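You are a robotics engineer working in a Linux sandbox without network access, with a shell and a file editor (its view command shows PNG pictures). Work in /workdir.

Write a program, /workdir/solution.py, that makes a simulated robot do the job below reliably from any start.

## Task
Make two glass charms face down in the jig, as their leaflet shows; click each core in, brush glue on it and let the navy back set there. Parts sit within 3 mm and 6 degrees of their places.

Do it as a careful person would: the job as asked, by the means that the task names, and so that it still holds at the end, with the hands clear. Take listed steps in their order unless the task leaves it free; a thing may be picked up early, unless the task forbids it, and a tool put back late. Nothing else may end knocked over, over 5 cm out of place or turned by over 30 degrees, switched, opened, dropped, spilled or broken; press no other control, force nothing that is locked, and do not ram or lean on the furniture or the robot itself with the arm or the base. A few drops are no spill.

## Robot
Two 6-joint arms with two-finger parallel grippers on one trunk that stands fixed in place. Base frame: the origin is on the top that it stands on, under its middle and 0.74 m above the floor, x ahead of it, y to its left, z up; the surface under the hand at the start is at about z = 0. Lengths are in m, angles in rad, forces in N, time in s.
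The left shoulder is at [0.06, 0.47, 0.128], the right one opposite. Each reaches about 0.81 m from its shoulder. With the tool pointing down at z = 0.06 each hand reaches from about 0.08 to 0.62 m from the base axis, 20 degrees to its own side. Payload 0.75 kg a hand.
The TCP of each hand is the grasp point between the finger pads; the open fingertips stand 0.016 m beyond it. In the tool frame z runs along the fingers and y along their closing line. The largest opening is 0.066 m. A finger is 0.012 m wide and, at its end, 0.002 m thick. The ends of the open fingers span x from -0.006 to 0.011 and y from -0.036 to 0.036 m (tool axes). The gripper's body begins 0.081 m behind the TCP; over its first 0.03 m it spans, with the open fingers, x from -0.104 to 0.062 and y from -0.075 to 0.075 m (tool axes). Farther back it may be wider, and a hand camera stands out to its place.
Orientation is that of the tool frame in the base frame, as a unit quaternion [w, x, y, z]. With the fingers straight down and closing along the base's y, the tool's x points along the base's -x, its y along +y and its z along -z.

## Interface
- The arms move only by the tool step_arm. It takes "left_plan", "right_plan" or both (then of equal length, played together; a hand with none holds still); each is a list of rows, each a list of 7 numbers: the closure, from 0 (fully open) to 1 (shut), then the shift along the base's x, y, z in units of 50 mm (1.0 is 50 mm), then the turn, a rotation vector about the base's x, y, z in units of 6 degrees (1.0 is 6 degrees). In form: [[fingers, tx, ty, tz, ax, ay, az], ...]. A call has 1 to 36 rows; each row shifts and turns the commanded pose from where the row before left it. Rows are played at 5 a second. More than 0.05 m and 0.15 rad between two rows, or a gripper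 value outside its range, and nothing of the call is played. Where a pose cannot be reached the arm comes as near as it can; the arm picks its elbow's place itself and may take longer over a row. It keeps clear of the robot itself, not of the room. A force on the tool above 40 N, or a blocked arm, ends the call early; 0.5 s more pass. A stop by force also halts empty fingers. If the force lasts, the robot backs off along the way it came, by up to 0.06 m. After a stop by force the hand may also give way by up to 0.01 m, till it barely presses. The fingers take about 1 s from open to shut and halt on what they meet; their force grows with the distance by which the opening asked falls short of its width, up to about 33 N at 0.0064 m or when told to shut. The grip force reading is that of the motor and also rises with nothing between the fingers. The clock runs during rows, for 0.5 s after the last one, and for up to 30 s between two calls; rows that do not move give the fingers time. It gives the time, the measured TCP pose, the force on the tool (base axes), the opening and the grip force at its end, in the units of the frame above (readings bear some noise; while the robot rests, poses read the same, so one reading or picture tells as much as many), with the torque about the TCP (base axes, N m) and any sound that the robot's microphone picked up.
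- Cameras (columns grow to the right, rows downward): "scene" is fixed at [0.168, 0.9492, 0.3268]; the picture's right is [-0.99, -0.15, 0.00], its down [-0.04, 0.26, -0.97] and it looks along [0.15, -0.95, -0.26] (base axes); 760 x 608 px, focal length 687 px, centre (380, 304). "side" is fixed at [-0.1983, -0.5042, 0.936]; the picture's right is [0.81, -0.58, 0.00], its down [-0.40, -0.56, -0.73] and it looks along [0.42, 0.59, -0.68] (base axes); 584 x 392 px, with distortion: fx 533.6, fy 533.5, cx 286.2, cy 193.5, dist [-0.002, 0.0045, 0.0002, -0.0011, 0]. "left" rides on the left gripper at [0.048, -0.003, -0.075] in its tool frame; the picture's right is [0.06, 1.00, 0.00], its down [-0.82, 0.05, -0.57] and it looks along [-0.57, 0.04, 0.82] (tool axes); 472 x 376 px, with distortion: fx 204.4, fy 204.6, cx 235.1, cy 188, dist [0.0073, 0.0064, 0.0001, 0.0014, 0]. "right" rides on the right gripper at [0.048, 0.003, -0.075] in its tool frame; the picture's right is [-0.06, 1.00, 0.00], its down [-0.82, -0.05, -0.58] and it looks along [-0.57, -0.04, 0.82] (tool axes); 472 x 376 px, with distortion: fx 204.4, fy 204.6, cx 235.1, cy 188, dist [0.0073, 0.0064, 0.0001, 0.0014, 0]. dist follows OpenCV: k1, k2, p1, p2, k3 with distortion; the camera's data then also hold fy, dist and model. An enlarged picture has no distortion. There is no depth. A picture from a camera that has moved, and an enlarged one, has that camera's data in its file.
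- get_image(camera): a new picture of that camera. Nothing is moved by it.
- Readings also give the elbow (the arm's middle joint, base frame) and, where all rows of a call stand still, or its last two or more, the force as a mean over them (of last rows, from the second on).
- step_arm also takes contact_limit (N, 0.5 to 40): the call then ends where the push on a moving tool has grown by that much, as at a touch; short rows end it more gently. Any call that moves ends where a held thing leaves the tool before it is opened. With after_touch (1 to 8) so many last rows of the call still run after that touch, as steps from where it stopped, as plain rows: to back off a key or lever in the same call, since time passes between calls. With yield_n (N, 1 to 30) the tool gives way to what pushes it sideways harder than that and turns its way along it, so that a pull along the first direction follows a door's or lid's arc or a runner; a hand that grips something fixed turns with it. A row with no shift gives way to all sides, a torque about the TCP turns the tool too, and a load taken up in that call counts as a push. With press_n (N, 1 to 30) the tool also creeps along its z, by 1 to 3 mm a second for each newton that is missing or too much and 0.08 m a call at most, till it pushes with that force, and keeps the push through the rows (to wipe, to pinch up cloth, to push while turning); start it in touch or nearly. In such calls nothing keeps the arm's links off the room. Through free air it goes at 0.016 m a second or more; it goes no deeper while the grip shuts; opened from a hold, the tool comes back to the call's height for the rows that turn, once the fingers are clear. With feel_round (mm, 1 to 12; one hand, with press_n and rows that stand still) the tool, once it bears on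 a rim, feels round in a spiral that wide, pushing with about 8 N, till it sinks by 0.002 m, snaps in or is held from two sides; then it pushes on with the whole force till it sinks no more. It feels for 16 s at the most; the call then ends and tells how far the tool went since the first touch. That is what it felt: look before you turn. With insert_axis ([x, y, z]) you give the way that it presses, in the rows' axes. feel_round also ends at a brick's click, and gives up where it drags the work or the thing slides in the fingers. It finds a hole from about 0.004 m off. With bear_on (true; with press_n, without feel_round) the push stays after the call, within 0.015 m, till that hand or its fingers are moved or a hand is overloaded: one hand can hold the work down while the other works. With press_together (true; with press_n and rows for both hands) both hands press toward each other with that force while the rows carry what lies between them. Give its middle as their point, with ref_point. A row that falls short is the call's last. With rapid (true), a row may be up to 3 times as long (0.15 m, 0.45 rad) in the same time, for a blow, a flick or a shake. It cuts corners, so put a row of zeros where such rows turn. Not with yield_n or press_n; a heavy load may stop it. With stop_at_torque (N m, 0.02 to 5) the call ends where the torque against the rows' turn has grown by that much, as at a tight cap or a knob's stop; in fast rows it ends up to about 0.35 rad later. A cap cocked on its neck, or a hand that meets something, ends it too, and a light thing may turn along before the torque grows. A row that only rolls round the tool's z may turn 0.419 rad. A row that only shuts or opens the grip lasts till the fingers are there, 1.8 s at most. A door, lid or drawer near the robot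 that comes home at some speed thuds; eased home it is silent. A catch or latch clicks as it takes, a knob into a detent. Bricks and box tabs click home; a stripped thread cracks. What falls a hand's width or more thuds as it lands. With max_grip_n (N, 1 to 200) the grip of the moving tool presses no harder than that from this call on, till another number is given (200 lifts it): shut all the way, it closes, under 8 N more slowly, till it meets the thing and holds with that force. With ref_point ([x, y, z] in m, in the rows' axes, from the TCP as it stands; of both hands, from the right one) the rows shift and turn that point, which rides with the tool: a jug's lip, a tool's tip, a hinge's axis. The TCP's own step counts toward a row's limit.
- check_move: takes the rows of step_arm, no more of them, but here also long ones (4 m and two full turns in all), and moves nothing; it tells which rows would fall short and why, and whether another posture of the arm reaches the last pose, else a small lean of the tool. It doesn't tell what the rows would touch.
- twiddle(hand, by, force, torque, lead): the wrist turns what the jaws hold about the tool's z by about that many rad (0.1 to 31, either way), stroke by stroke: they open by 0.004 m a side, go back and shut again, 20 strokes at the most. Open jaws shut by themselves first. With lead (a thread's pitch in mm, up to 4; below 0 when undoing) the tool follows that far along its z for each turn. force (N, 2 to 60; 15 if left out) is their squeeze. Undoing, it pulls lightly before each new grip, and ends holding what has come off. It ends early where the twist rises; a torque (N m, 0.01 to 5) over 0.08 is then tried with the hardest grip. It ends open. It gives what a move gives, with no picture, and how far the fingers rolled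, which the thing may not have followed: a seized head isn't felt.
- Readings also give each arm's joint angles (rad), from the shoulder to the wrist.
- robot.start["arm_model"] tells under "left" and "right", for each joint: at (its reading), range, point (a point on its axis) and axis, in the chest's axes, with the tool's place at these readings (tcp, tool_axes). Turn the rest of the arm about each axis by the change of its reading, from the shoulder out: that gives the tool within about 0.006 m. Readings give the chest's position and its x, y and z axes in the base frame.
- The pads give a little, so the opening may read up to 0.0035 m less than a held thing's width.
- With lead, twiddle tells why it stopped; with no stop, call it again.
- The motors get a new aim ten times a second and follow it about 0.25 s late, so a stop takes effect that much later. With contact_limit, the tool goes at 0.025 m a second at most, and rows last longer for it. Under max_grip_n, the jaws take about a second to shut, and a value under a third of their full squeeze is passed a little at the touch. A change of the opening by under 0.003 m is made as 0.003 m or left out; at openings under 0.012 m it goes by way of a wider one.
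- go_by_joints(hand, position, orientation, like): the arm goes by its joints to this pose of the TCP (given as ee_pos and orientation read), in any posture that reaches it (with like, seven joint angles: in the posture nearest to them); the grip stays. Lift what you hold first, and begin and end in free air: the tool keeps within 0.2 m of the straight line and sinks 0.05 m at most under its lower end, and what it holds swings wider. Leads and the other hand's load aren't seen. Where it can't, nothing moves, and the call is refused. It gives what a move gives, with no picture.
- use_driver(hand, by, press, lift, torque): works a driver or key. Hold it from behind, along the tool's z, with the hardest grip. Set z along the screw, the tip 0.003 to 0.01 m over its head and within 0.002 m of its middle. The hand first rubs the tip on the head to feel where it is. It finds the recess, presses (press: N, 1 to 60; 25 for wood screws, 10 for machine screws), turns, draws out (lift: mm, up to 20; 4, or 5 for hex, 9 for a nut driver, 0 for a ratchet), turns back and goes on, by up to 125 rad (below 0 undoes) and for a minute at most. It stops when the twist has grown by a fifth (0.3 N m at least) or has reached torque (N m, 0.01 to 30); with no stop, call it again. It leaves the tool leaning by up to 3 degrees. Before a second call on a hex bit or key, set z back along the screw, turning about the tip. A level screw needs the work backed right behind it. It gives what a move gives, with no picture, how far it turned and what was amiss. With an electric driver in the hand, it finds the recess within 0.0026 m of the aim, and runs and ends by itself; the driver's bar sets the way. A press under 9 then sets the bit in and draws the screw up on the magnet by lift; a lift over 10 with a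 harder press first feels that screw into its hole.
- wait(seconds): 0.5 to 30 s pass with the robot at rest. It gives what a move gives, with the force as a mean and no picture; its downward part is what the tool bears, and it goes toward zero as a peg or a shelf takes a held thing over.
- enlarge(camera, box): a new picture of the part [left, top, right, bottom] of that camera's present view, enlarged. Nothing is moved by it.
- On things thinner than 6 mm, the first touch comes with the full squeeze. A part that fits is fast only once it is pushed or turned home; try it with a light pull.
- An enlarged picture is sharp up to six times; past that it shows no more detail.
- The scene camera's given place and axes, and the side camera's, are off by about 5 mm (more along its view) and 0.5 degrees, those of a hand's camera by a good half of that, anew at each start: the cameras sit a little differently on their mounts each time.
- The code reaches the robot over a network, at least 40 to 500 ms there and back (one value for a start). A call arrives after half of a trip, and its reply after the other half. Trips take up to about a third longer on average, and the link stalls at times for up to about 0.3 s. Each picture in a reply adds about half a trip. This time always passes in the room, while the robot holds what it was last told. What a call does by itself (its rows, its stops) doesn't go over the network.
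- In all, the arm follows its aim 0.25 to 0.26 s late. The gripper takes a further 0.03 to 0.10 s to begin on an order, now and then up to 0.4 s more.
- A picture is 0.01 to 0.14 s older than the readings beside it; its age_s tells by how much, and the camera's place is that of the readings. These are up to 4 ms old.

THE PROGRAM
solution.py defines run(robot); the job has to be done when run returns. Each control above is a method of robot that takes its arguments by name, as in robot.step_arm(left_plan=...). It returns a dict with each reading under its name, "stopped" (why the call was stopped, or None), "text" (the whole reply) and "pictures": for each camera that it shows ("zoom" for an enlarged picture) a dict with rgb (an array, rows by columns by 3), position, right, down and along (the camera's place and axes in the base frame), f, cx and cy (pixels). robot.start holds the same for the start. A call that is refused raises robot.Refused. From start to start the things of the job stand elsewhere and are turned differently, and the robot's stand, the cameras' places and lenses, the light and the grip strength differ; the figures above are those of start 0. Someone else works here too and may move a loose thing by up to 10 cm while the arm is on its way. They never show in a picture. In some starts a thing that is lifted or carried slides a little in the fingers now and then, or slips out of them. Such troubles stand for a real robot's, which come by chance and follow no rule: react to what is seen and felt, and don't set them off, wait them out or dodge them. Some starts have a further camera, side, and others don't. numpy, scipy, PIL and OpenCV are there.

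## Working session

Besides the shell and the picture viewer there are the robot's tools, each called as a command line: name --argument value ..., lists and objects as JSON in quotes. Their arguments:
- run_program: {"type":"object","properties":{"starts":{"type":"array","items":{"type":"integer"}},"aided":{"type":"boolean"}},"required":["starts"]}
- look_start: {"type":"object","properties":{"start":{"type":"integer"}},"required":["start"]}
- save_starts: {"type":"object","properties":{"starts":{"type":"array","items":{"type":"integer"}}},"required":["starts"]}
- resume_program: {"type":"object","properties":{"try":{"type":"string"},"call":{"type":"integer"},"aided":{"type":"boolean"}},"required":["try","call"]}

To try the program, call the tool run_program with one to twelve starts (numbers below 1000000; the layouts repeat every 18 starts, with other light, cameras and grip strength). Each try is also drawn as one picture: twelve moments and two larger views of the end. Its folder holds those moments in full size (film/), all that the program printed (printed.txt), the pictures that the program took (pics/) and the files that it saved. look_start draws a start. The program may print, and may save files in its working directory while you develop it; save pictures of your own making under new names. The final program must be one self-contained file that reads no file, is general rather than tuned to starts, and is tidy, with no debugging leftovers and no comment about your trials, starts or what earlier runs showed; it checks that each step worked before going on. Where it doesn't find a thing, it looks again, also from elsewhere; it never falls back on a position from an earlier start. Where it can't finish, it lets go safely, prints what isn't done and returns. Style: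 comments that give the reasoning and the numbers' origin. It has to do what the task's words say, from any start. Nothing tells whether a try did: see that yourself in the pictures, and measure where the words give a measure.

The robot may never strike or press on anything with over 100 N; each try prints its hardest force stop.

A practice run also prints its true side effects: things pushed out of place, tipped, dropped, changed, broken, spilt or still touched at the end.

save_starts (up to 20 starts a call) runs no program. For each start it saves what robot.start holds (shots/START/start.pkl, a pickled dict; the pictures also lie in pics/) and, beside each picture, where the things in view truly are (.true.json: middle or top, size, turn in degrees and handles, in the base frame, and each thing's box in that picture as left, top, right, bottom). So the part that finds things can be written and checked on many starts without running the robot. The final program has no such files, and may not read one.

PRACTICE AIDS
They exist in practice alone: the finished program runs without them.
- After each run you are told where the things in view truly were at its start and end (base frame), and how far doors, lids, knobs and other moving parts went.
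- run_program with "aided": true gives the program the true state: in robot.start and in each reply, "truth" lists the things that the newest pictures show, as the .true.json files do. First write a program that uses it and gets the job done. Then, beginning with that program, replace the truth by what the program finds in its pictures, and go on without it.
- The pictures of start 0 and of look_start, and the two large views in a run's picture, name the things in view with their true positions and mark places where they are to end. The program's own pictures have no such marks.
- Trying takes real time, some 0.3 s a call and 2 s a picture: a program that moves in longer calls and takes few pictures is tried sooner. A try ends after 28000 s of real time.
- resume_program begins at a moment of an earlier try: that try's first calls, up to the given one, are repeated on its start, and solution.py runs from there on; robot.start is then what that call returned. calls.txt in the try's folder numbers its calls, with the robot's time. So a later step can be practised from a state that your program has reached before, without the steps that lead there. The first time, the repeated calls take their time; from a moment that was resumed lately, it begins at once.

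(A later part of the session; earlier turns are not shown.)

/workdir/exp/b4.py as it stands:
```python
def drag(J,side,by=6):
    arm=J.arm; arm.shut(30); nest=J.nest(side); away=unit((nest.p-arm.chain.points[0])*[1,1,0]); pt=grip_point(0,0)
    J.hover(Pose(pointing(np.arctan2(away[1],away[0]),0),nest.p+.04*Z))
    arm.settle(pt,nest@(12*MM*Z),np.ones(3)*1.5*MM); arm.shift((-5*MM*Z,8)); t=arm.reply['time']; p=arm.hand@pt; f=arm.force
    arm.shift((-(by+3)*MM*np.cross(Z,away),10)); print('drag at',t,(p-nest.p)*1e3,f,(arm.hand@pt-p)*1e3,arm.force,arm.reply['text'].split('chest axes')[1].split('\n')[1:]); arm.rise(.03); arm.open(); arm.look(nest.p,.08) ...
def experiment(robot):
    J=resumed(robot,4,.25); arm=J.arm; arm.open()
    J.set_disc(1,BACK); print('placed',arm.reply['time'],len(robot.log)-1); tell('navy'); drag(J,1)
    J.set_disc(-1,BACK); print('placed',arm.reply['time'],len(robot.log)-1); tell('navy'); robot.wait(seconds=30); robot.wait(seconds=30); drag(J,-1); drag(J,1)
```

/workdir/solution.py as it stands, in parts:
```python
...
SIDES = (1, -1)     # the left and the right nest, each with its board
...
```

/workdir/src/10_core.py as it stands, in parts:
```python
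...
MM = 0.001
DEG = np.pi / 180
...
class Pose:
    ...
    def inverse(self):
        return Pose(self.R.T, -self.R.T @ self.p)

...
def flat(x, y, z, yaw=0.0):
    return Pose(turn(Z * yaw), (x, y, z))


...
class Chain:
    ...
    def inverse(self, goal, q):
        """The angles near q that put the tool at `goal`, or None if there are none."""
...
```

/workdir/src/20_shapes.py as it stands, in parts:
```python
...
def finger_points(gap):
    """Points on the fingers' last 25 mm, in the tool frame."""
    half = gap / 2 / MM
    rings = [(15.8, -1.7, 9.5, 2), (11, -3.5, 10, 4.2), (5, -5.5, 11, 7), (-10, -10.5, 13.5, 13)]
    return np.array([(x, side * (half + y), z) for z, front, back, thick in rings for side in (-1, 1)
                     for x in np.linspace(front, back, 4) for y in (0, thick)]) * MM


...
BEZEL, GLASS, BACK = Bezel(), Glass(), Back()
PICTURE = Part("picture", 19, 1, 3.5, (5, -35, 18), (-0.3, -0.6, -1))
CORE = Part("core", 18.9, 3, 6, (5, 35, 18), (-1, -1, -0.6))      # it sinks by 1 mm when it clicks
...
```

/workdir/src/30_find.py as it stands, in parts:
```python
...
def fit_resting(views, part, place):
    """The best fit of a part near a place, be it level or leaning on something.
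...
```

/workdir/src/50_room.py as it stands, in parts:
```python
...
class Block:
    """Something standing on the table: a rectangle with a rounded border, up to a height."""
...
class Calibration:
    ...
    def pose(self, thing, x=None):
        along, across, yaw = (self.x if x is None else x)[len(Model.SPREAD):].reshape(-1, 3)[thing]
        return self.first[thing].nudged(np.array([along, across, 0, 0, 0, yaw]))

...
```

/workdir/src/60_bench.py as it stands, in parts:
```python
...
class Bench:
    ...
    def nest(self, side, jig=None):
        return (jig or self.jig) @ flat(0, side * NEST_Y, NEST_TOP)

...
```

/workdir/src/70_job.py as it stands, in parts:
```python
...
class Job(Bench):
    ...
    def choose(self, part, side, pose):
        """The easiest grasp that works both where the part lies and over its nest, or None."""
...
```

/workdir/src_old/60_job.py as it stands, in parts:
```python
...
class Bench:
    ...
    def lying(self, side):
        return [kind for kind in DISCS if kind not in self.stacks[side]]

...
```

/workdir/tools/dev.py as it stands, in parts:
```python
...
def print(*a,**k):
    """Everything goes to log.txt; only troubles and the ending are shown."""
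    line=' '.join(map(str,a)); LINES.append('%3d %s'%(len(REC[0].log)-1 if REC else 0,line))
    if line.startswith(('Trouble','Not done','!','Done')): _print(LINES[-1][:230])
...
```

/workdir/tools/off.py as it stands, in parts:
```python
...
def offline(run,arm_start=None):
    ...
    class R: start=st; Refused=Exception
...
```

View /tmp/m.png

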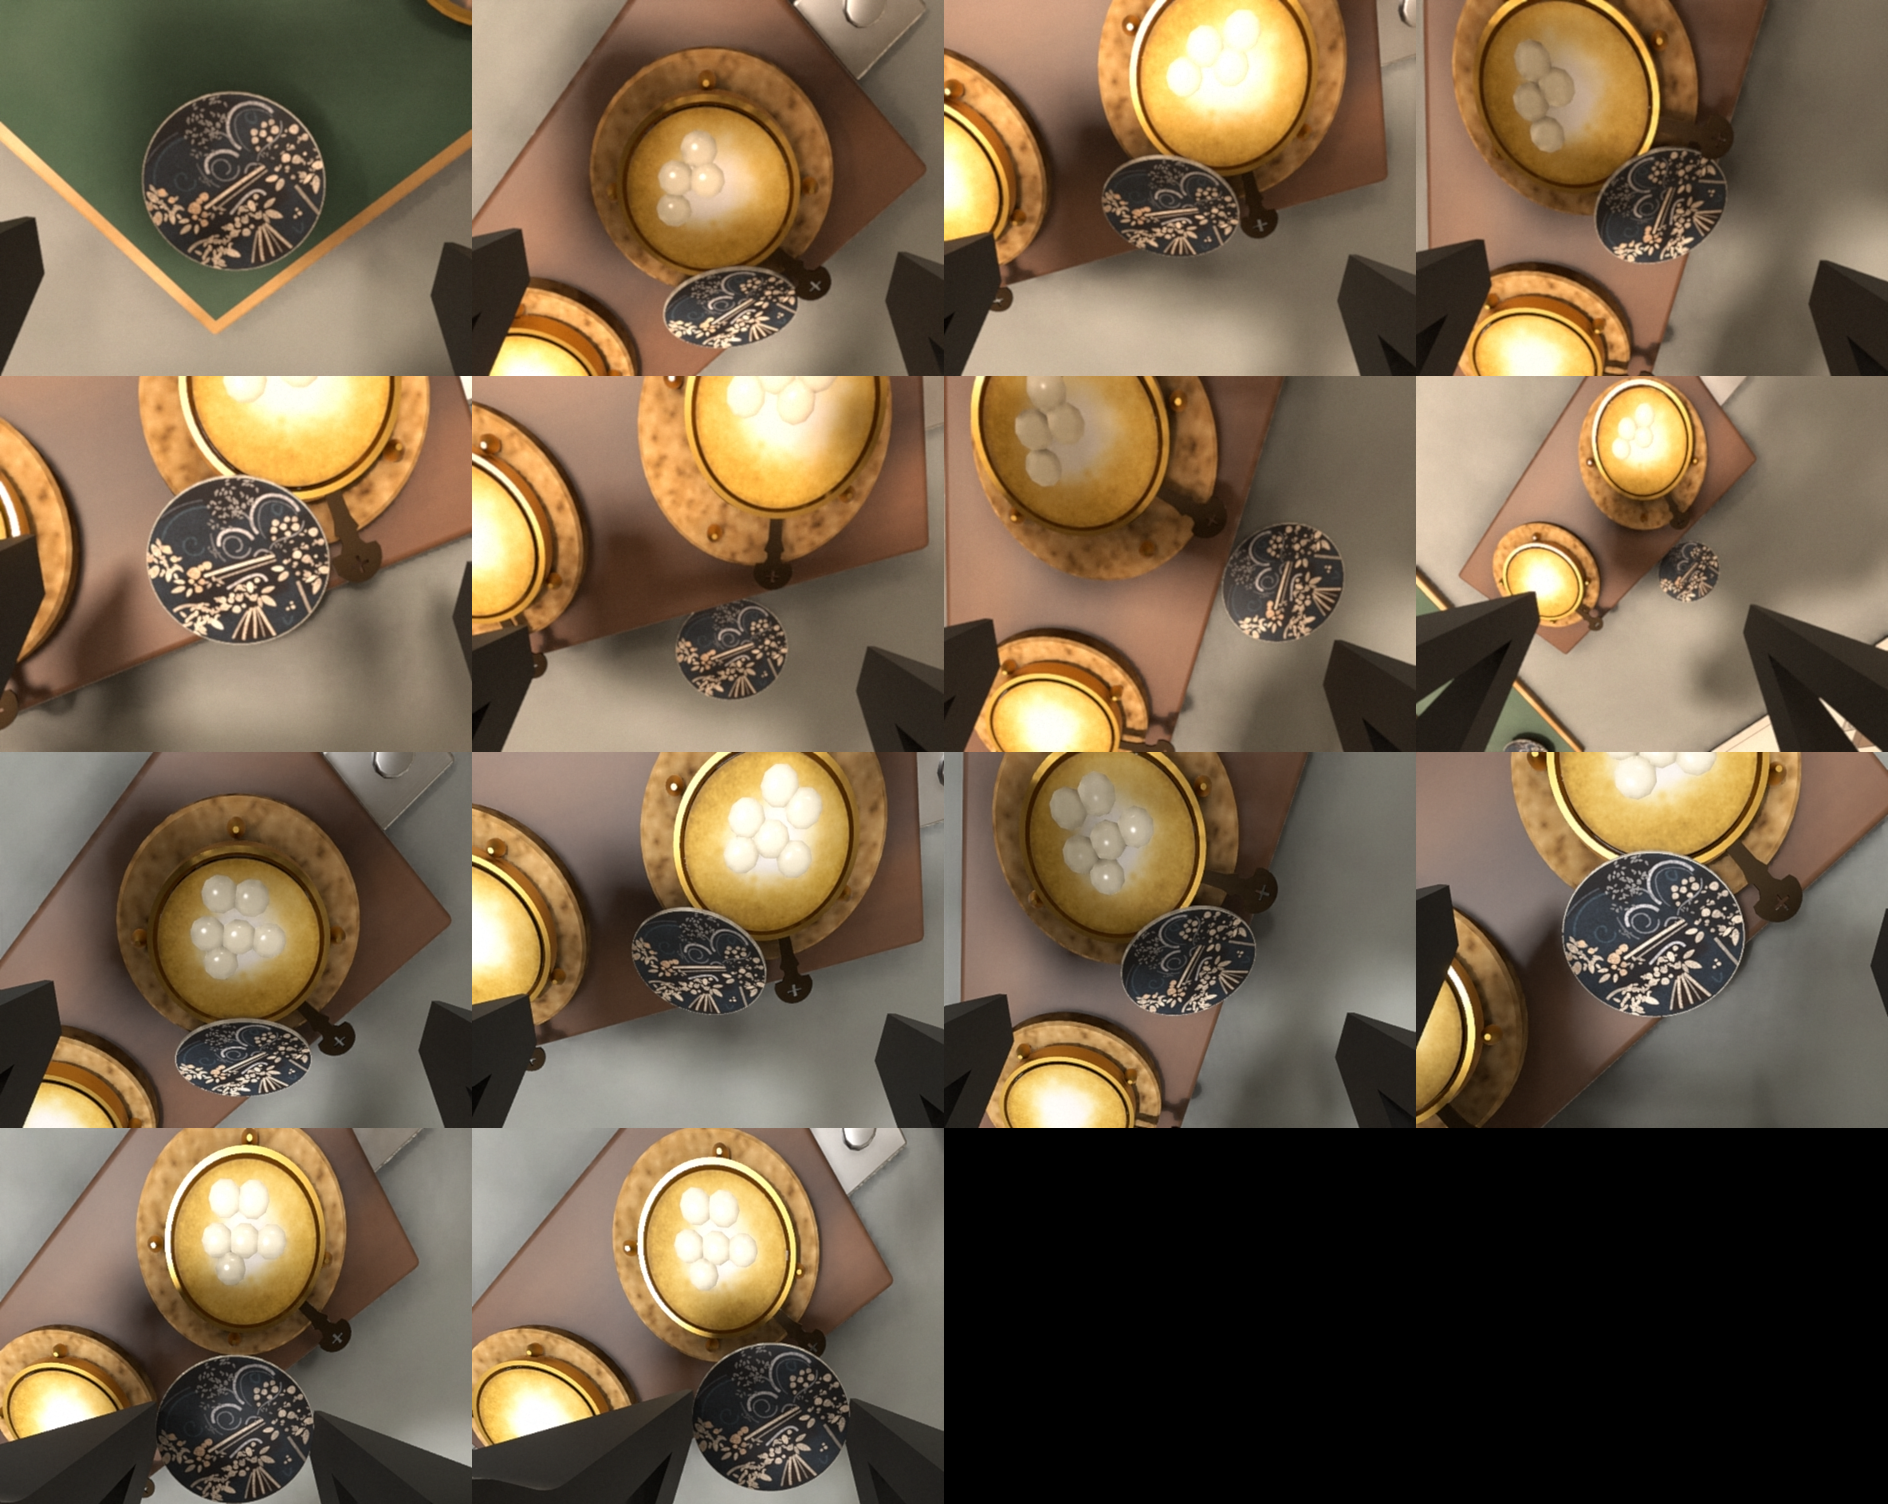

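```bash
cd /workdir; cat tools/mkres.py; cat mk.sh; cat exp/all.py; ls exp | tr '\n' ' '; sed -n 1,275p src/30_find.py
```

```text
# usage: mkres.py run call exp.py : solution.py that resumes with the knowledge of the last state note at or before that call
from lib import *
run=sys.argv[1]; call=int(sys.argv[2]); log=load('runs/'+run); N=notes('runs/'+run); st=log[0][2]
SS=[n[1] for n in N if n[0]=='state']; print('states at',[s['call'] for s in SS])
S=[s for s in SS if s['call']<=call][-1]
pic={k:(np.asarray(v).tolist() if k!='rgb' else None) for k,v in st['pictures']['left'].items()}
head={'arm_model':st['arm_model'],'chest position':st['chest position'],'pictures':{'left':pic}}
txt=f'''
STATE={S!r}
HEAD={head!r}
def resumed(robot):
    HEAD['pictures']['left']['rgb']=np.zeros((376,472,3),np.uint8)
    r=robot.start if 'left_ee_pos' in robot.start else robot._r.wait(seconds=.5)
    robot.start={{**r,**HEAD}}; robot.log[0]=('start',{{}},robot.start)
    J=Job(robot); restore(J,STATE)
    robot.notes+=[('cal',np.array(STATE['cal']),J.jig.R,J.jig.p)]
    return J
'''
open('exp/_head.py','w').write(txt); os.system('./mk.sh exp/_head.py '+' '.join(sys.argv[3:]))
print('resume at call',S['call'],S['stacks'])
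#!/bin/bash
# usage: mk.sh exp/file.py   -> solution.py = src + dev wrapper + experiment
cd /workdir; cat src/[1-8]*.py tools/dev.py "$@" > solution.py; python -m py_compile solution.py && echo built
def experiment(robot):
    J=Job(robot); J.carry_out(); print('! time',round(J.arm.reply['time']))
    for i,(n,k,r) in enumerate(robot.log):
        if r.get('stopped') and 'left the tool' not in r['stopped']: print('! stop',i,{a:b for a,b in k.items() if a!='left_plan'},r['stopped'][:80],r['left_contact_force'],r.get('heard'))
_head.py _p.py _t.py all.py b1.py b2.py b3.py b4.py b5.py base.py bond.py c1.py creep.py dry.py e1.py e10.py e11.py e12.py e2.py e3.py e4.py e5.py e6.py e7.py e8.py e9.py f1.py f2.py f3.py f4.py f5.py f6.py f7.py f8.py f9.py flip.py g1.py g75.py glue0.py glue0r.py glue1.py glue2.py glue3.py glue4.py glue4r.py glue5.py glue6.py h1.py h2.py h3.py hem.py hem2.py hung.py lean.py p1.py p2.py p3.py p4.py probe54.py regrip.py rest.py roll.py selfhit.py shear.py show.py skew.py spin.py wedge.py 

# ---------------------------------------------------------------- finding things

# Tones (see `tones`) against the grey table's.
GREY, BROWN, CORK, GREEN = (0, 0, 0), (-0.5, 0.25, 0.15), (0, 0.25, 0.4), (-0.4, -0.2, 0.15)
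WHITE, WOOD, BEECH, BRASS = (0.6, 0, 0), (0.1, 0.15, 0.3), (0.1, 0.25, 0.45), (-0.4, 0.2, 0.5)
DISC_TONES = {GLASS: (-0.35, 0, 0.15), PICTURE: WHITE, CORE: (0.45, 0.07, 0.27), BACK: (-0.15, 0, -0.03)}
# And those of the top layer in a bezel, against the nest's cork.
TONES_IN_BEZEL = {GLASS: (-0.25, -0.18, -0.4), PICTURE: (0.7, -0.24, -0.41), CORE: (0.6, -0.18, -0.21),
                  BACK: (-0.2, -0.24, -0.49)}


def tones(rgb):
    """Log brightness, redness and yellowness: light and colour cast only add to these."""
    r, g, b = np.moveaxis(np.log(np.asarray(rgb, np.float32) + 8), -1, 0)
    return np.stack([(r + g + b) / 3, r - g, g - b], -1)


class Map:
    """What the views show of the level plane at height z, seen from straight above."""

    def __init__(self, views, z, low, high, step):
        self.low, self.step = np.array(low[:2], float), step
        xs, ys = (np.arange(a, b, step) for a, b in zip(low[:2], high[:2]))
        self.points = np.stack(np.meshgrid(xs, ys, [z], indexing="ij"), -1)[:, :, 0]
        total, weights = 0, 0
        for view in views:
            camera = view.camera
            uv, ray = view.pixels(camera, self.points), camera.p - self.points
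            free = view.free(uv) & (ray @ camera.R[:, 2] < 0)
            if not free.any():
                continue
            seen = tones(view.sample(uv))
            # Near and steep views show the plane best.
            weight = free * (ray[..., 2] ** 3 / (ray ** 2).sum(-1) ** 2) ** 4
            seen[..., 0] -= np.median(seen[free][:, 0])   # each picture has its own exposure
            total, weights = total + seen * weight[..., None], weights + weight
        weights = weights + np.zeros(self.points.shape[:2])
        self.seen = weights > 0
        self.tones = (total / np.maximum(weights, 1e-30)[..., None] + np.zeros(3)).astype(np.float32)
        if self.seen.any():
            self.tones[~self.seen] = np.median(self.tones[self.seen], 0)

    def match(self, drawing, radius, yaws, where=True):
        """The pose at which a drawing fits best, and their correlation there."""
        half = int(radius / self.step) + 1
        line = np.arange(-half, half + 1) * self.step
        grid = np.stack(np.meshgrid(line, line, [0], indexing="ij"), -1)[:, :, 0]
        # Shadows change the brightness, so the colours count more.
        weights = np.float32([0.4, 1, 1])
        image = cv2.copyMakeBorder(self.tones * weights, *[half] * 4, cv2.BORDER_REPLICATE)
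        best = (None, -np.inf)
        for yaw in yaws:
            local = grid @ turn(Z * yaw) / MM
            drawn = np.full(grid.shape, np.nan, np.float32)
            for area, tone in drawing(local[..., 0], local[..., 1]):
                drawn[area] = tone
            mask = np.isfinite(drawn[..., 0]).astype(np.float32)
            drawn = np.nan_to_num(drawn - np.nanmean(drawn, (0, 1))) * weights
            sums = cv2.filter2D(np.dstack([image, (image ** 2).sum(-1)]), -1, mask)
            # A small floor under the variance keeps blank stretches from matching by chance.
            variance = sums[..., 3] - (sums[..., :3] ** 2).sum(-1) / mask.sum() + 0.002 * mask.sum()
            product = sum(cv2.filter2D(image[..., c], -1, drawn[..., c]) for c in range(3))
            score = (product / np.sqrt(variance * (drawn ** 2).sum()))[half:-half, half:-half]
            score = np.where(where & self.seen, score, -1)
            at = np.unravel_index(score.argmax(), score.shape)
            if score[at] > best[1]:
                best = (flat(*self.points[at][:2], 0, yaw), score[at])
        return best

    def rings(self, radius):
        """For each place, the share of a disc's outline around it along which an edge runs."""
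        slopes = np.gradient(self.tones * np.float32([0.6, 1, 1]), self.step / MM, axis=(0, 1))
        # Squared as complex numbers, slopes that rise and fall across the same line are alike.
        edges = ((slopes[0] + 1j * slopes[1]) ** 2).sum(-1)
        edges *= cv2.erode(self.seen.astype(np.uint8), np.ones((3, 3))) / (np.abs(edges) + 0.03 ** 2)
        half = int((1.1 * radius + 2 * MM) / self.step)
        line = np.arange(-half, half + 1) * self.step
        best = 0
        # A disc that leans looks squashed or drawn out; that hides a little doubt, so it scores less.
        for squash, angle in [(1, 0), *product((0.78, 0.89, 1.08), np.arange(0, 180, 22.5) * DEG)]:
            around = (line[:, None] + 1j * line) * np.exp(-1j * angle)
            ring = np.exp(-0.5 * ((np.hypot(around.real / squash, around.imag) - radius) / (0.7 * MM)) ** 2)
            across = np.arctan2(around.imag, around.real / squash ** 2) + angle
            kernel = ring * np.exp(2j * across) / ring.sum()
            score = sum(cv2.filter2D(part(edges).astype(np.float32), -1, part(kernel).astype(np.float32),
                                     borderType=cv2.BORDER_CONSTANT) for part in (np.real, np.imag))
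            best = np.maximum(best, score - 0.3 * abs(1 - squash))
        return best


def jig_drawing(x, y):
    nest = np.hypot(x, np.abs(y) - NEST_Y / MM)
    return [((np.abs(x) < 50) & (np.abs(y) < 80), GREY), ((np.abs(x) < 40) & (np.abs(y) < 80), BROWN),
            ((nest > 16.5) & (nest < 30), CORK)]


def board_drawing(side, lying):
    """A board (side 1: the left one) with those of its discs that still lie on it."""
    def drawing(x, y):
        areas = [((np.abs(x) < 113) & (np.abs(y) < 76), GREY), ((np.abs(x) < 107.5) & (np.abs(y) < 70), WOOD),
                 ((np.abs(x) < 102) & (np.abs(y) < 64.5), GREEN),
                 (np.hypot(x - 74, y - side * 38) < 30, np.nan)]      # the sample, or the brush
        for disc, tone in DISC_TONES.items():
            place = disc.place(side) / MM
            away = np.hypot(x - place[0], y - place[1])
            areas += [(away < 24, np.nan)] + [(away < 17, tone)] * (disc in lying)
        return areas
    return drawing


def bezel_drawing(x, y):
    away = np.hypot(x, y)
    return [(away < 28, GREY), ((away > 17.25) & (away < 21.5), BRASS)]


def leaflet_drawing(x, y):
    """The foot of the leaflet, which is 0.42 m wide and leans away."""
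    return [((np.abs(x) < 16) & (np.abs(y) < 200), GREY), ((x > 0) & (x < 16) & (np.abs(y) < 200), WHITE)]


def table_edge_drawing(x, y):
    """The top and its border, to both sides of where a disc may lie."""
    beside = (np.abs(y) > 25) & (np.abs(y) < 55) & (x > 2)
    return [(beside & (x < 22), GREY), (beside & (x < TABLE_BORDER / MM), BEECH)]


def tones_at(view, points):
    """The tones at these points, and which of them the view shows."""
    uv = view.pixels(view.camera, points)
    return tones(view.sample(uv.reshape(-1, uv.shape[-2], 2))).reshape(points.shape), view.free(uv)


def likeliest_turn(pose, score, within):
    """The pose turned by the degree that scores best within so many either way, and that score."""
    score = np.where(np.abs((np.arange(360) + 180) % 360 - 180) <= within, score, -1)
    return pose @ Pose(turn(Z * score.argmax() * DEG)), score.max()


def find_tab(views, bezel, within):
    """The bezel's pose with x along its dark brown tab, and how clearly the tab stands out."""
    # Points down the middle of the stem and the head, and how far beside them the tab ends.
    reach, half = np.array([[23.5, 26, 28.5, 31, 34, 35, 38], [4, 4.5, 5, 5, 7, 7.5, 6.5]]) * MM
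    local = np.stack([np.stack([reach, k * half + j * MM, 0 * reach + TAB_TOP], 1)
                      for k, j in ((-1, 0), (0, -1), (0, 1), (1, 0))])
    points = np.stack([bezel @ Pose(turn(Z * a * DEG)) @ local for a in range(360)])
    total, count = 0, 0
    for view in views:
        seen, free = tones_at(view, points)
        # The table and the jig are lighter than the tab, and the mat is greener.
        pale, free = seen @ [1, -1.5, 0], free.all(1)
        # It differs from both sides; the edge of a shadow or a board differs from one only.
        contrast = np.minimum(pale[:, 0], pale[:, 3]) - pale[:, 1:3].mean(1)
        total, count = total + (contrast.clip(0, 0.6) * free).sum(1), count + free.sum(1)
    return likeliest_turn(bezel, gaussian_filter1d(total / np.maximum(count, 4), 2, mode="wrap"), within)


def read_print(view, disc, pose):
    """The light and dark of a back's flowers or a core's grain, on rings about its middle."""
    seen, free = tones_at(view, pose @ (np.arange(5, 17.1, 0.5)[:, None, None] * MM * spokes(360) + disc.height * Z))
    # Shadows and glare change slowly, along the rings as well as across them.
    rings = seen[..., 0] - gaussian_filter1d(seen[..., 0], 12, mode="wrap")
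    rings = gaussian_filter1d(rings * free, 1.5, mode="wrap")
    rings -= gaussian_filter1d(rings, 5, axis=0, mode="nearest")
    return rings / (np.linalg.norm(rings) + 1e-9)


def find_print(view, disc, pose, known, within):
    """The disc's pose turned so that its print matches a known one, and their correlation."""
    score = np.fft.irfft((np.fft.rfft(read_print(view, disc, pose)) * np.fft.rfft(known).conj()).sum(0))
    return likeliest_turn(pose, score, within)


def find_likeness(view, model, face):
    """How far a print is turned against the one that another view shows on a face, and their correlation.

    The first view's camera is reckoned in the frame of its print, which may be 40 mm off.
    """
    def detail(seen):
        return seen - cv2.GaussianBlur(seen, (0, 0), 4)     # a broad patch of colour would fit at any turn

    def drawing(x, y):
        middle = np.hypot(x, y) < 14
        return [(middle, detail(tones_at(model, face @ (np.stack([x, y, 0 * x], -1) * MM))[0])[middle])]

    plan = Map([view], 0, (-0.06, -0.06), (0.06, 0.06), 0.8 * MM)
    plan.tones = detail(plan.tones)
    found, correlation = plan.match(drawing, 0.016, np.arange(0, 360, 1.5) * DEG)
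    return found.yaw, correlation


def face_tones(fit, radii):
    """The tones on rings about a fitted disc's middle."""
    return tones_at(fit.views[0], fit.pose @ (np.array(radii)[:, None, None] * MM * spokes(90) + 2 * MM * Z))[0]


def is_printed(fit):
    """From one point of a ring to the next, a print changes by over 0.1 and plain card by under 0.04."""
    return np.abs(np.diff(face_tones(fit, [12, 14, 16])[..., 0])).mean() > 0.065


def is_even(fit):
    """Shadows aside, plain card's redness and yellowness spread by 0.1 at most; other round things' by 0.3 or more."""
    low, high = np.percentile(face_tones(fit, [4, 8, 12, 16])[..., 1:], [15, 85], axis=(0, 1))
    return (high - low).sum() < 0.18


def has_hub(fit):
    """A core's inked face is white in the middle and golden around that; the other is brown all over."""
    middle, around = np.median(face_tones(fit, [3, 15])[..., 2], axis=1)
    return around - middle > 0.2


def fit_in_bezel(view, disc, bezel):
    """A disc's pose in or on a bezel, or None if it isn't there."""
    seat = Pose(p=disc.seat * Z)
    fit = Fit([view], disc.in_bezel(seat), bezel, spread(0.6 + (disc is BACK), 0, 0))
    note("fits", fit)  # dev
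    pose, support, seated = fit.pose @ seat, fit.support, fit.support
    # Up to 6 mm off the middle it hangs with one edge on the rim; farther off it lies level across that.
    rise = max(BEZEL_HEIGHT + disc.dome / 3 - disc.seat, 0)
    rests = [(off, disc.seat + lift * rise, slope * rise / disc.radius, spread(doubt, 0.3, 0))
             for off, lift, slope, doubt in ((1.8, 0.5, 0.5, 0.4), (4, 0.8, 0.8, 1), (7.5, 1, 0, 1.3), (14, 1, 0, 2.5))]
    if disc is GLASS:
        # Its dome lies in the bezel's hole like a ball in a socket, so it can stay at any slant.
        rests += [(slant / 10, 5 * MM, slant * DEG, spread(0.6, 0.3, 2, 8)) for slant in range(14, 57, 7)]
    for off, height, slant, doubt in rests:
        for high in spokes(12 if support < 0.9 or off < 2 else 0):
            hung = Pose(turn(np.cross(high, Z) * slant), height * Z + off * MM * high)
            fit = Fit([view], disc.in_bezel(hung), bezel, doubt)
            on_rim = (bezel.inverse() @ fit.pose @ hung).p @ high > BEZEL_MOUTH - disc.radius
            if on_rim and fit.support > max(support, seated + 0.05):
                pose, support = fit.pose @ hung, fit.support
    print("   in bezel", round(seated, 2), round(support, 2))  # dev
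    # The discs and the bezel's rings are all of a size, so it takes the colour to tell one from what is under it.
    # Beads of glue can show through the middle of a back.
    radii = np.array({GLASS: [18.65], BACK: [15, 16, 17]}.get(disc, [6, 9, 12]))
    face, cork = (np.median(seen[free], 0) for seen, free in (
        tones_at(view, pose @ (radii[:, None, None] * MM * spokes(60) + disc.height * Z)),
        tones_at(view, bezel @ (np.array([25, 27])[:, None, None] * MM * spokes(60)))))
    if disc is GLASS:
        # Its pale ring is bluer than the cork by 0.35; bare brass is yellower by 0.25.
        there = face[2] < cork[2] - 0.1
    else:
        own, under = (np.linalg.norm((face - cork - TONES_IN_BEZEL[d]) * [0.3, 1, 1])
                      for d in (disc, DISCS[DISCS.index(disc) - 1]))
        there = own < under
    return pose if there and support > 0.6 else None


def fit_resting(views, part, place):
    """The best fit of a part near a place, be it level or leaning on something.

    In one view a circle fits as well with its slant mirrored, so each fit has to hold in the
    other view too. That one gets a little play, for the arm's errors between the two.
    """
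    # The table, a board, the jig's base, and its nests or a pedestal.
    levels = np.array([0, 8, 12, 19]) * MM
    guesses = [flat(*place[:2], level + part.dome * (level < 19 * MM)) for level in levels]
    guesses += [Pose(turn(axis * tilt), (*place[:2], level + part.radius * np.sin(tilt) + part.dome / 3))
                for tilt in (13 * DEG, 26 * DEG) for level in levels[:3] for axis in spokes(8)]
    best = None
    for guess, (view, other) in product(guesses, (views, views[::-1])):
        fit = Fit([view], part.outline, guess, spread(3, 1.5, 2.5))
        if best is None or fit.support > max(best.support, 0.5) - 0.12:
            fit = Fit([view], part.outline, fit.pose, spread(1, 1.5, 2))
            check = Fit([other], part.outline, fit.pose, spread(0.7, 0.7, 1))
            # A finger or a neighbour may hide some of it from the other view.
            fit.support = min(fit.support, (fit.support + check.support) / 2 + 0.05)
            if best is None or fit.support > best.support:
                best = fit
        if best.support > 0.92:
            break
    return best
```

```bash
cd /workdir && grep -h "glued" runs/*/printed.txt | awk '{print $2}' | sort -n | uniq -c | tr '\n' ';'; echo; cat tools/dev.py; cat tools/b4.py
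cat > tools/c2.py <<'E'
from off import *
for run,pair,top in [('104_start97',(442,444),440),('104_start96',(540,542),538)]:
    J,V,N=offline(run); arm=J.arm
    J.stacks={1:[BEZEL,GLASS,PICTURE,CORE],-1:[BEZEL,GLASS,PICTURE,CORE]}
    J.lying={k:v for k,v in J.lying.items() if k[0] is BACK}
    vs=[V(i) for i in pair]
    n=J.nest(1); place=n.p+np.array([.02,-.025,0])
    fit=fit_resting(vs,BACK,place)
    print(run,'nest',n.p*1e3,'card',(n.inverse()@fit.pose.p)*1e3,fit.pose.slant/DEG,fit.pose.R[:,2],fit.support)
    J.lying[BACK,1]=fit.pose
    for tab in (0,1):
        if tab:
            old=J.fixed
            J.fixed=lambda: old()+[Block(J.nest(s)@flat(31*MM,0,0),(5,0),7,7.8) for s in SIDES]
        g=J.choose(BACK,1,fit.pose)
        if g:
            t=fit.pose@g.tool; print(' tab',tab,'yaw',np.arctan2(-t.R[0,1],t.R[1,1])/DEG,'z',t.R[:,2].round(2),'gap',g.gap,'tips',((n.inverse()@(t@finger_points(g.gap)[[0,6,8,14]]))*1e3).round(1).tolist())
        else: print(' tab',tab,None)
E
python tools/c2.py
```

```text
      3 !;


import pickle, time, traceback
np.set_printoptions(linewidth=200,suppress=True,precision=2)
class Rec:
    def __init__(s,robot): s._r=robot; s.start=robot.start; s.Refused=robot.Refused; s.log=[('start',{},robot.start)]; s.notes=[]
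    def __getattr__(s,name):
        def f(**k):
            r=getattr(s._r,name)(**k); s.log.append((name,k,r)); return r
        return f
    def save(s):
        out=[]
        for n,k,r in s.log:
            r=dict(r); r['pictures']={c:{**p,'rgb':cv2.imencode('.png',np.asarray(p['rgb']))[1]} for c,p in r.get('pictures',{}).items() if n!='start' or c=='left'}; out.append((n,k,r))
        pickle.dump(out,open('log.pkl','wb')); pickle.dump(s.notes,open('notes.pkl','wb'))
REC=[]; _print=print; LINES=[]
def print(*a,**k):
    """Everything goes to log.txt; only troubles and the ending are shown."""
    line=' '.join(map(str,a)); LINES.append('%3d %s'%(len(REC[0].log)-1 if REC else 0,line))
    if line.startswith(('Trouble','Not done','!','Done')): _print(LINES[-1][:230])
def run(robot):
    rec=Rec(robot); REC[:]=[rec]; LINES[:]=[]
    try: experiment(rec)
    except Exception: print('!',traceback.format_exc()[-200:]); LINES.append(traceback.format_exc())
    finally: rec.save(); open('log.txt','w').write('\n'.join(LINES)+'\n')
def state_of(J):
    P=lambda p:None if p is None else (p.R.tolist(),p.p.tolist())
    return dict(cal=next(n for n in REC[0].notes if n[0]=='cal')[1].tolist(),jig=P(J.jig),leaflet=P(J.leaflet),boards={s:P(b) for s,b in J.boards.items()},call=len(REC[0].log)-1,
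        lying={(k[0].name,k[1]):P(p) for k,p in J.lying.items()},unsure=[(k[0].name,k[1]) for k in J.unsure],flipped=[(k[0].name,k[1]) for k in J.flipped],stacks={s:len(v) for s,v in J.stacks.items()},closure=J.arm.closure,slack=J.arm.slack.tolist(),
        held=J.held and ((J.held[0][0].name,J.held[0][1]),P(J.held[1])),prints={k.name:v.round(5).tolist() for k,v in J.prints.items()},spun=list(J.spun),brush=P(J.brush),taken=P(J.taken_at),letgo=P(J.let_go_at))
def truth_text(T): return ' '.join('%s(%d,%d y%d t%d z%d)'%(t['name'][:3],round(t['centre'][0]*1e3),round(t['centre'][1]*1e3),t['yaw'],t['tilt'],round(t['foot_top_z'][1]*1e3)) for t in T)
def note(tag,*a):
    rec=REC[0]; i=len(rec.log)-1
    if tag=='cal': rec.notes.append((tag,)+a); print('cal',a[0]*1e3)
    elif tag in('state','trouble'):
        if any(n[0]=='cal' for n in rec.notes): rec.notes.append(('state',state_of(a[0])))
    elif tag=='fits':
        rec.notes.append((i,tag,[(m.view.pixels(f.pose.inverse()@c,m.points),f.on_edge[-len(m.points):]) for f in a if hasattr(f,'on_edge') for m,c in zip(f.matches[-1:],f.cameras[-1:])]))
    else:
        rec.notes.append((i,tag)+a)
        if tag in('pick','lay','stroke'): print('  ',tag,*[x*1e3 for x in a])
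        if tag=='held': print('   held',a[0]*1e3,round(a[1][1]/DEG,1),round(a[2],2))
        if tag=='nest': print('   nest',a[0]*1e3,round(a[1],2),a[2][:2]*1e3,round(a[3],2))
        if tag=='inspect':
            print('   inspect tab',round(a[4]/DEG),round(a[5],2),'TRUE',truth_text([t for t in rec.log[-1][2].get('truth',[]) if np.hypot(*(np.array(t['centre'])-a[3])[:2])<.025]))
def tell(name):
    print('   T',truth_text([t for t in REC[0].log[-1][2].get('truth',[]) if name in t['name']]))
def restore(J,S):
    P=lambda p:None if p is None else Pose(np.array(p[0]),p[1]); parts={p.name:p for p in [BEZEL]+DISCS}
    J.arm.model.set(np.array(S['cal'])); J.arm.closure=S['closure']; J.arm.slack=np.array(S['slack'])
    J.jig=P(S['jig']); J.leaflet=P(S['leaflet']); J.boards={s:P(b) for s,b in S['boards'].items()}
    J.stacks={s:([BEZEL]+DISCS)[:n] for s,n in S['stacks'].items()}
    J.lying={(parts[k[0]],k[1]):P(p) for k,p in S['lying'].items()}; J.unsure={(parts[k[0]],k[1]) for k in S['unsure']}
    J.flipped={(parts[k[0]],k[1]) for k in S.get('flipped',[])}
    J.held=S['held'] and ((parts[S['held'][0][0]],S['held'][0][1]),P(S['held'][1])); J.brush=P(S['brush']); J.prints={parts[k]:np.array(v) for k,v in S.get('prints',{}).items()}; J.spun=set(S.get('spun',[])); J.taken_at=P(S['taken']); J.let_go_at=P(S.get('letgo'))
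from off import *
J,V,N=offline('102_start70'); arm=J.arm; ims=[]
v=V(408); fit=Fit([v],BACK.outline,J.lying[BACK,1],spread(2.5,.7,.7)); J.prints[BACK]=read_print(v,BACK,fit.pose)
J.stacks={s:[BEZEL,GLASS,PICTURE,CORE] for s in SIDES}
J.lying={k:p for k,p in J.lying.items() if k[0] is BACK}; J.lying[BACK,1]=flat(.32,.335,.02,-1)
for pair in ((664,667),(849,851),(853,855)):
    it=iter(pair); J.look_at=lambda *a:V(next(it)); P=[]
    for i in pair:
        v=V(i); c=v.camera; d=c.R@np.r_[(v.size/2-v.centre)/v.f,1]; P.append(c.p+d*(.01-c.p[2])/d[2])
    print(pair,np.array(P)*1e3,J.examine(BACK,1,np.mean(P,0)))
104_start97 nest [280.15 198.48  20.  ] card [ 27.31 -21.99  -0.7 ] 26.38074163464014 [ 0.37 -0.24  0.9 ] 0.875
 tab 0 yaw -45.07865159933777 z [-0.37  0.24 -0.9 ] gap 0.051 tips [[12.3, -43.3, -1.9], [5.4, -35.9, 3.0], [47.9, -7.2, -7.0], [41.1, 0.2, -2.1]]
 tab 1 yaw -61.689883300925636 z [-0.37  0.24 -0.9 ] gap 0.051 tips [[7.0, -38.2, 1.7], [2.9, -28.7, 6.0], [50.5, -14.4, -10.0], [46.4, -4.9, -5.7]]
104_start96 nest [289.54 195.18  20.  ] card [ 25.28 -24.2    0.17] 27.651989007462614 [ 0.32 -0.34  0.89] 0.9270833333333334
 tab 0 yaw -45.01561045293138 z [-0.32  0.34 -0.89] gap 0.045 tips [[12.6, -43.2, -4.1], [5.4, -36.3, 1.1], [44.0, -11.0, -3.3], [36.9, -4.1, 1.9]]
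 tab 1 yaw -61.034375258264184 z [-0.32  0.34 -0.89] gap 0.051 tips [[5.0, -40.6, -0.4], [0.6, -31.6, 4.6], [48.9, -15.6, -6.8], [44.5, -6.6, -1.8]]
```

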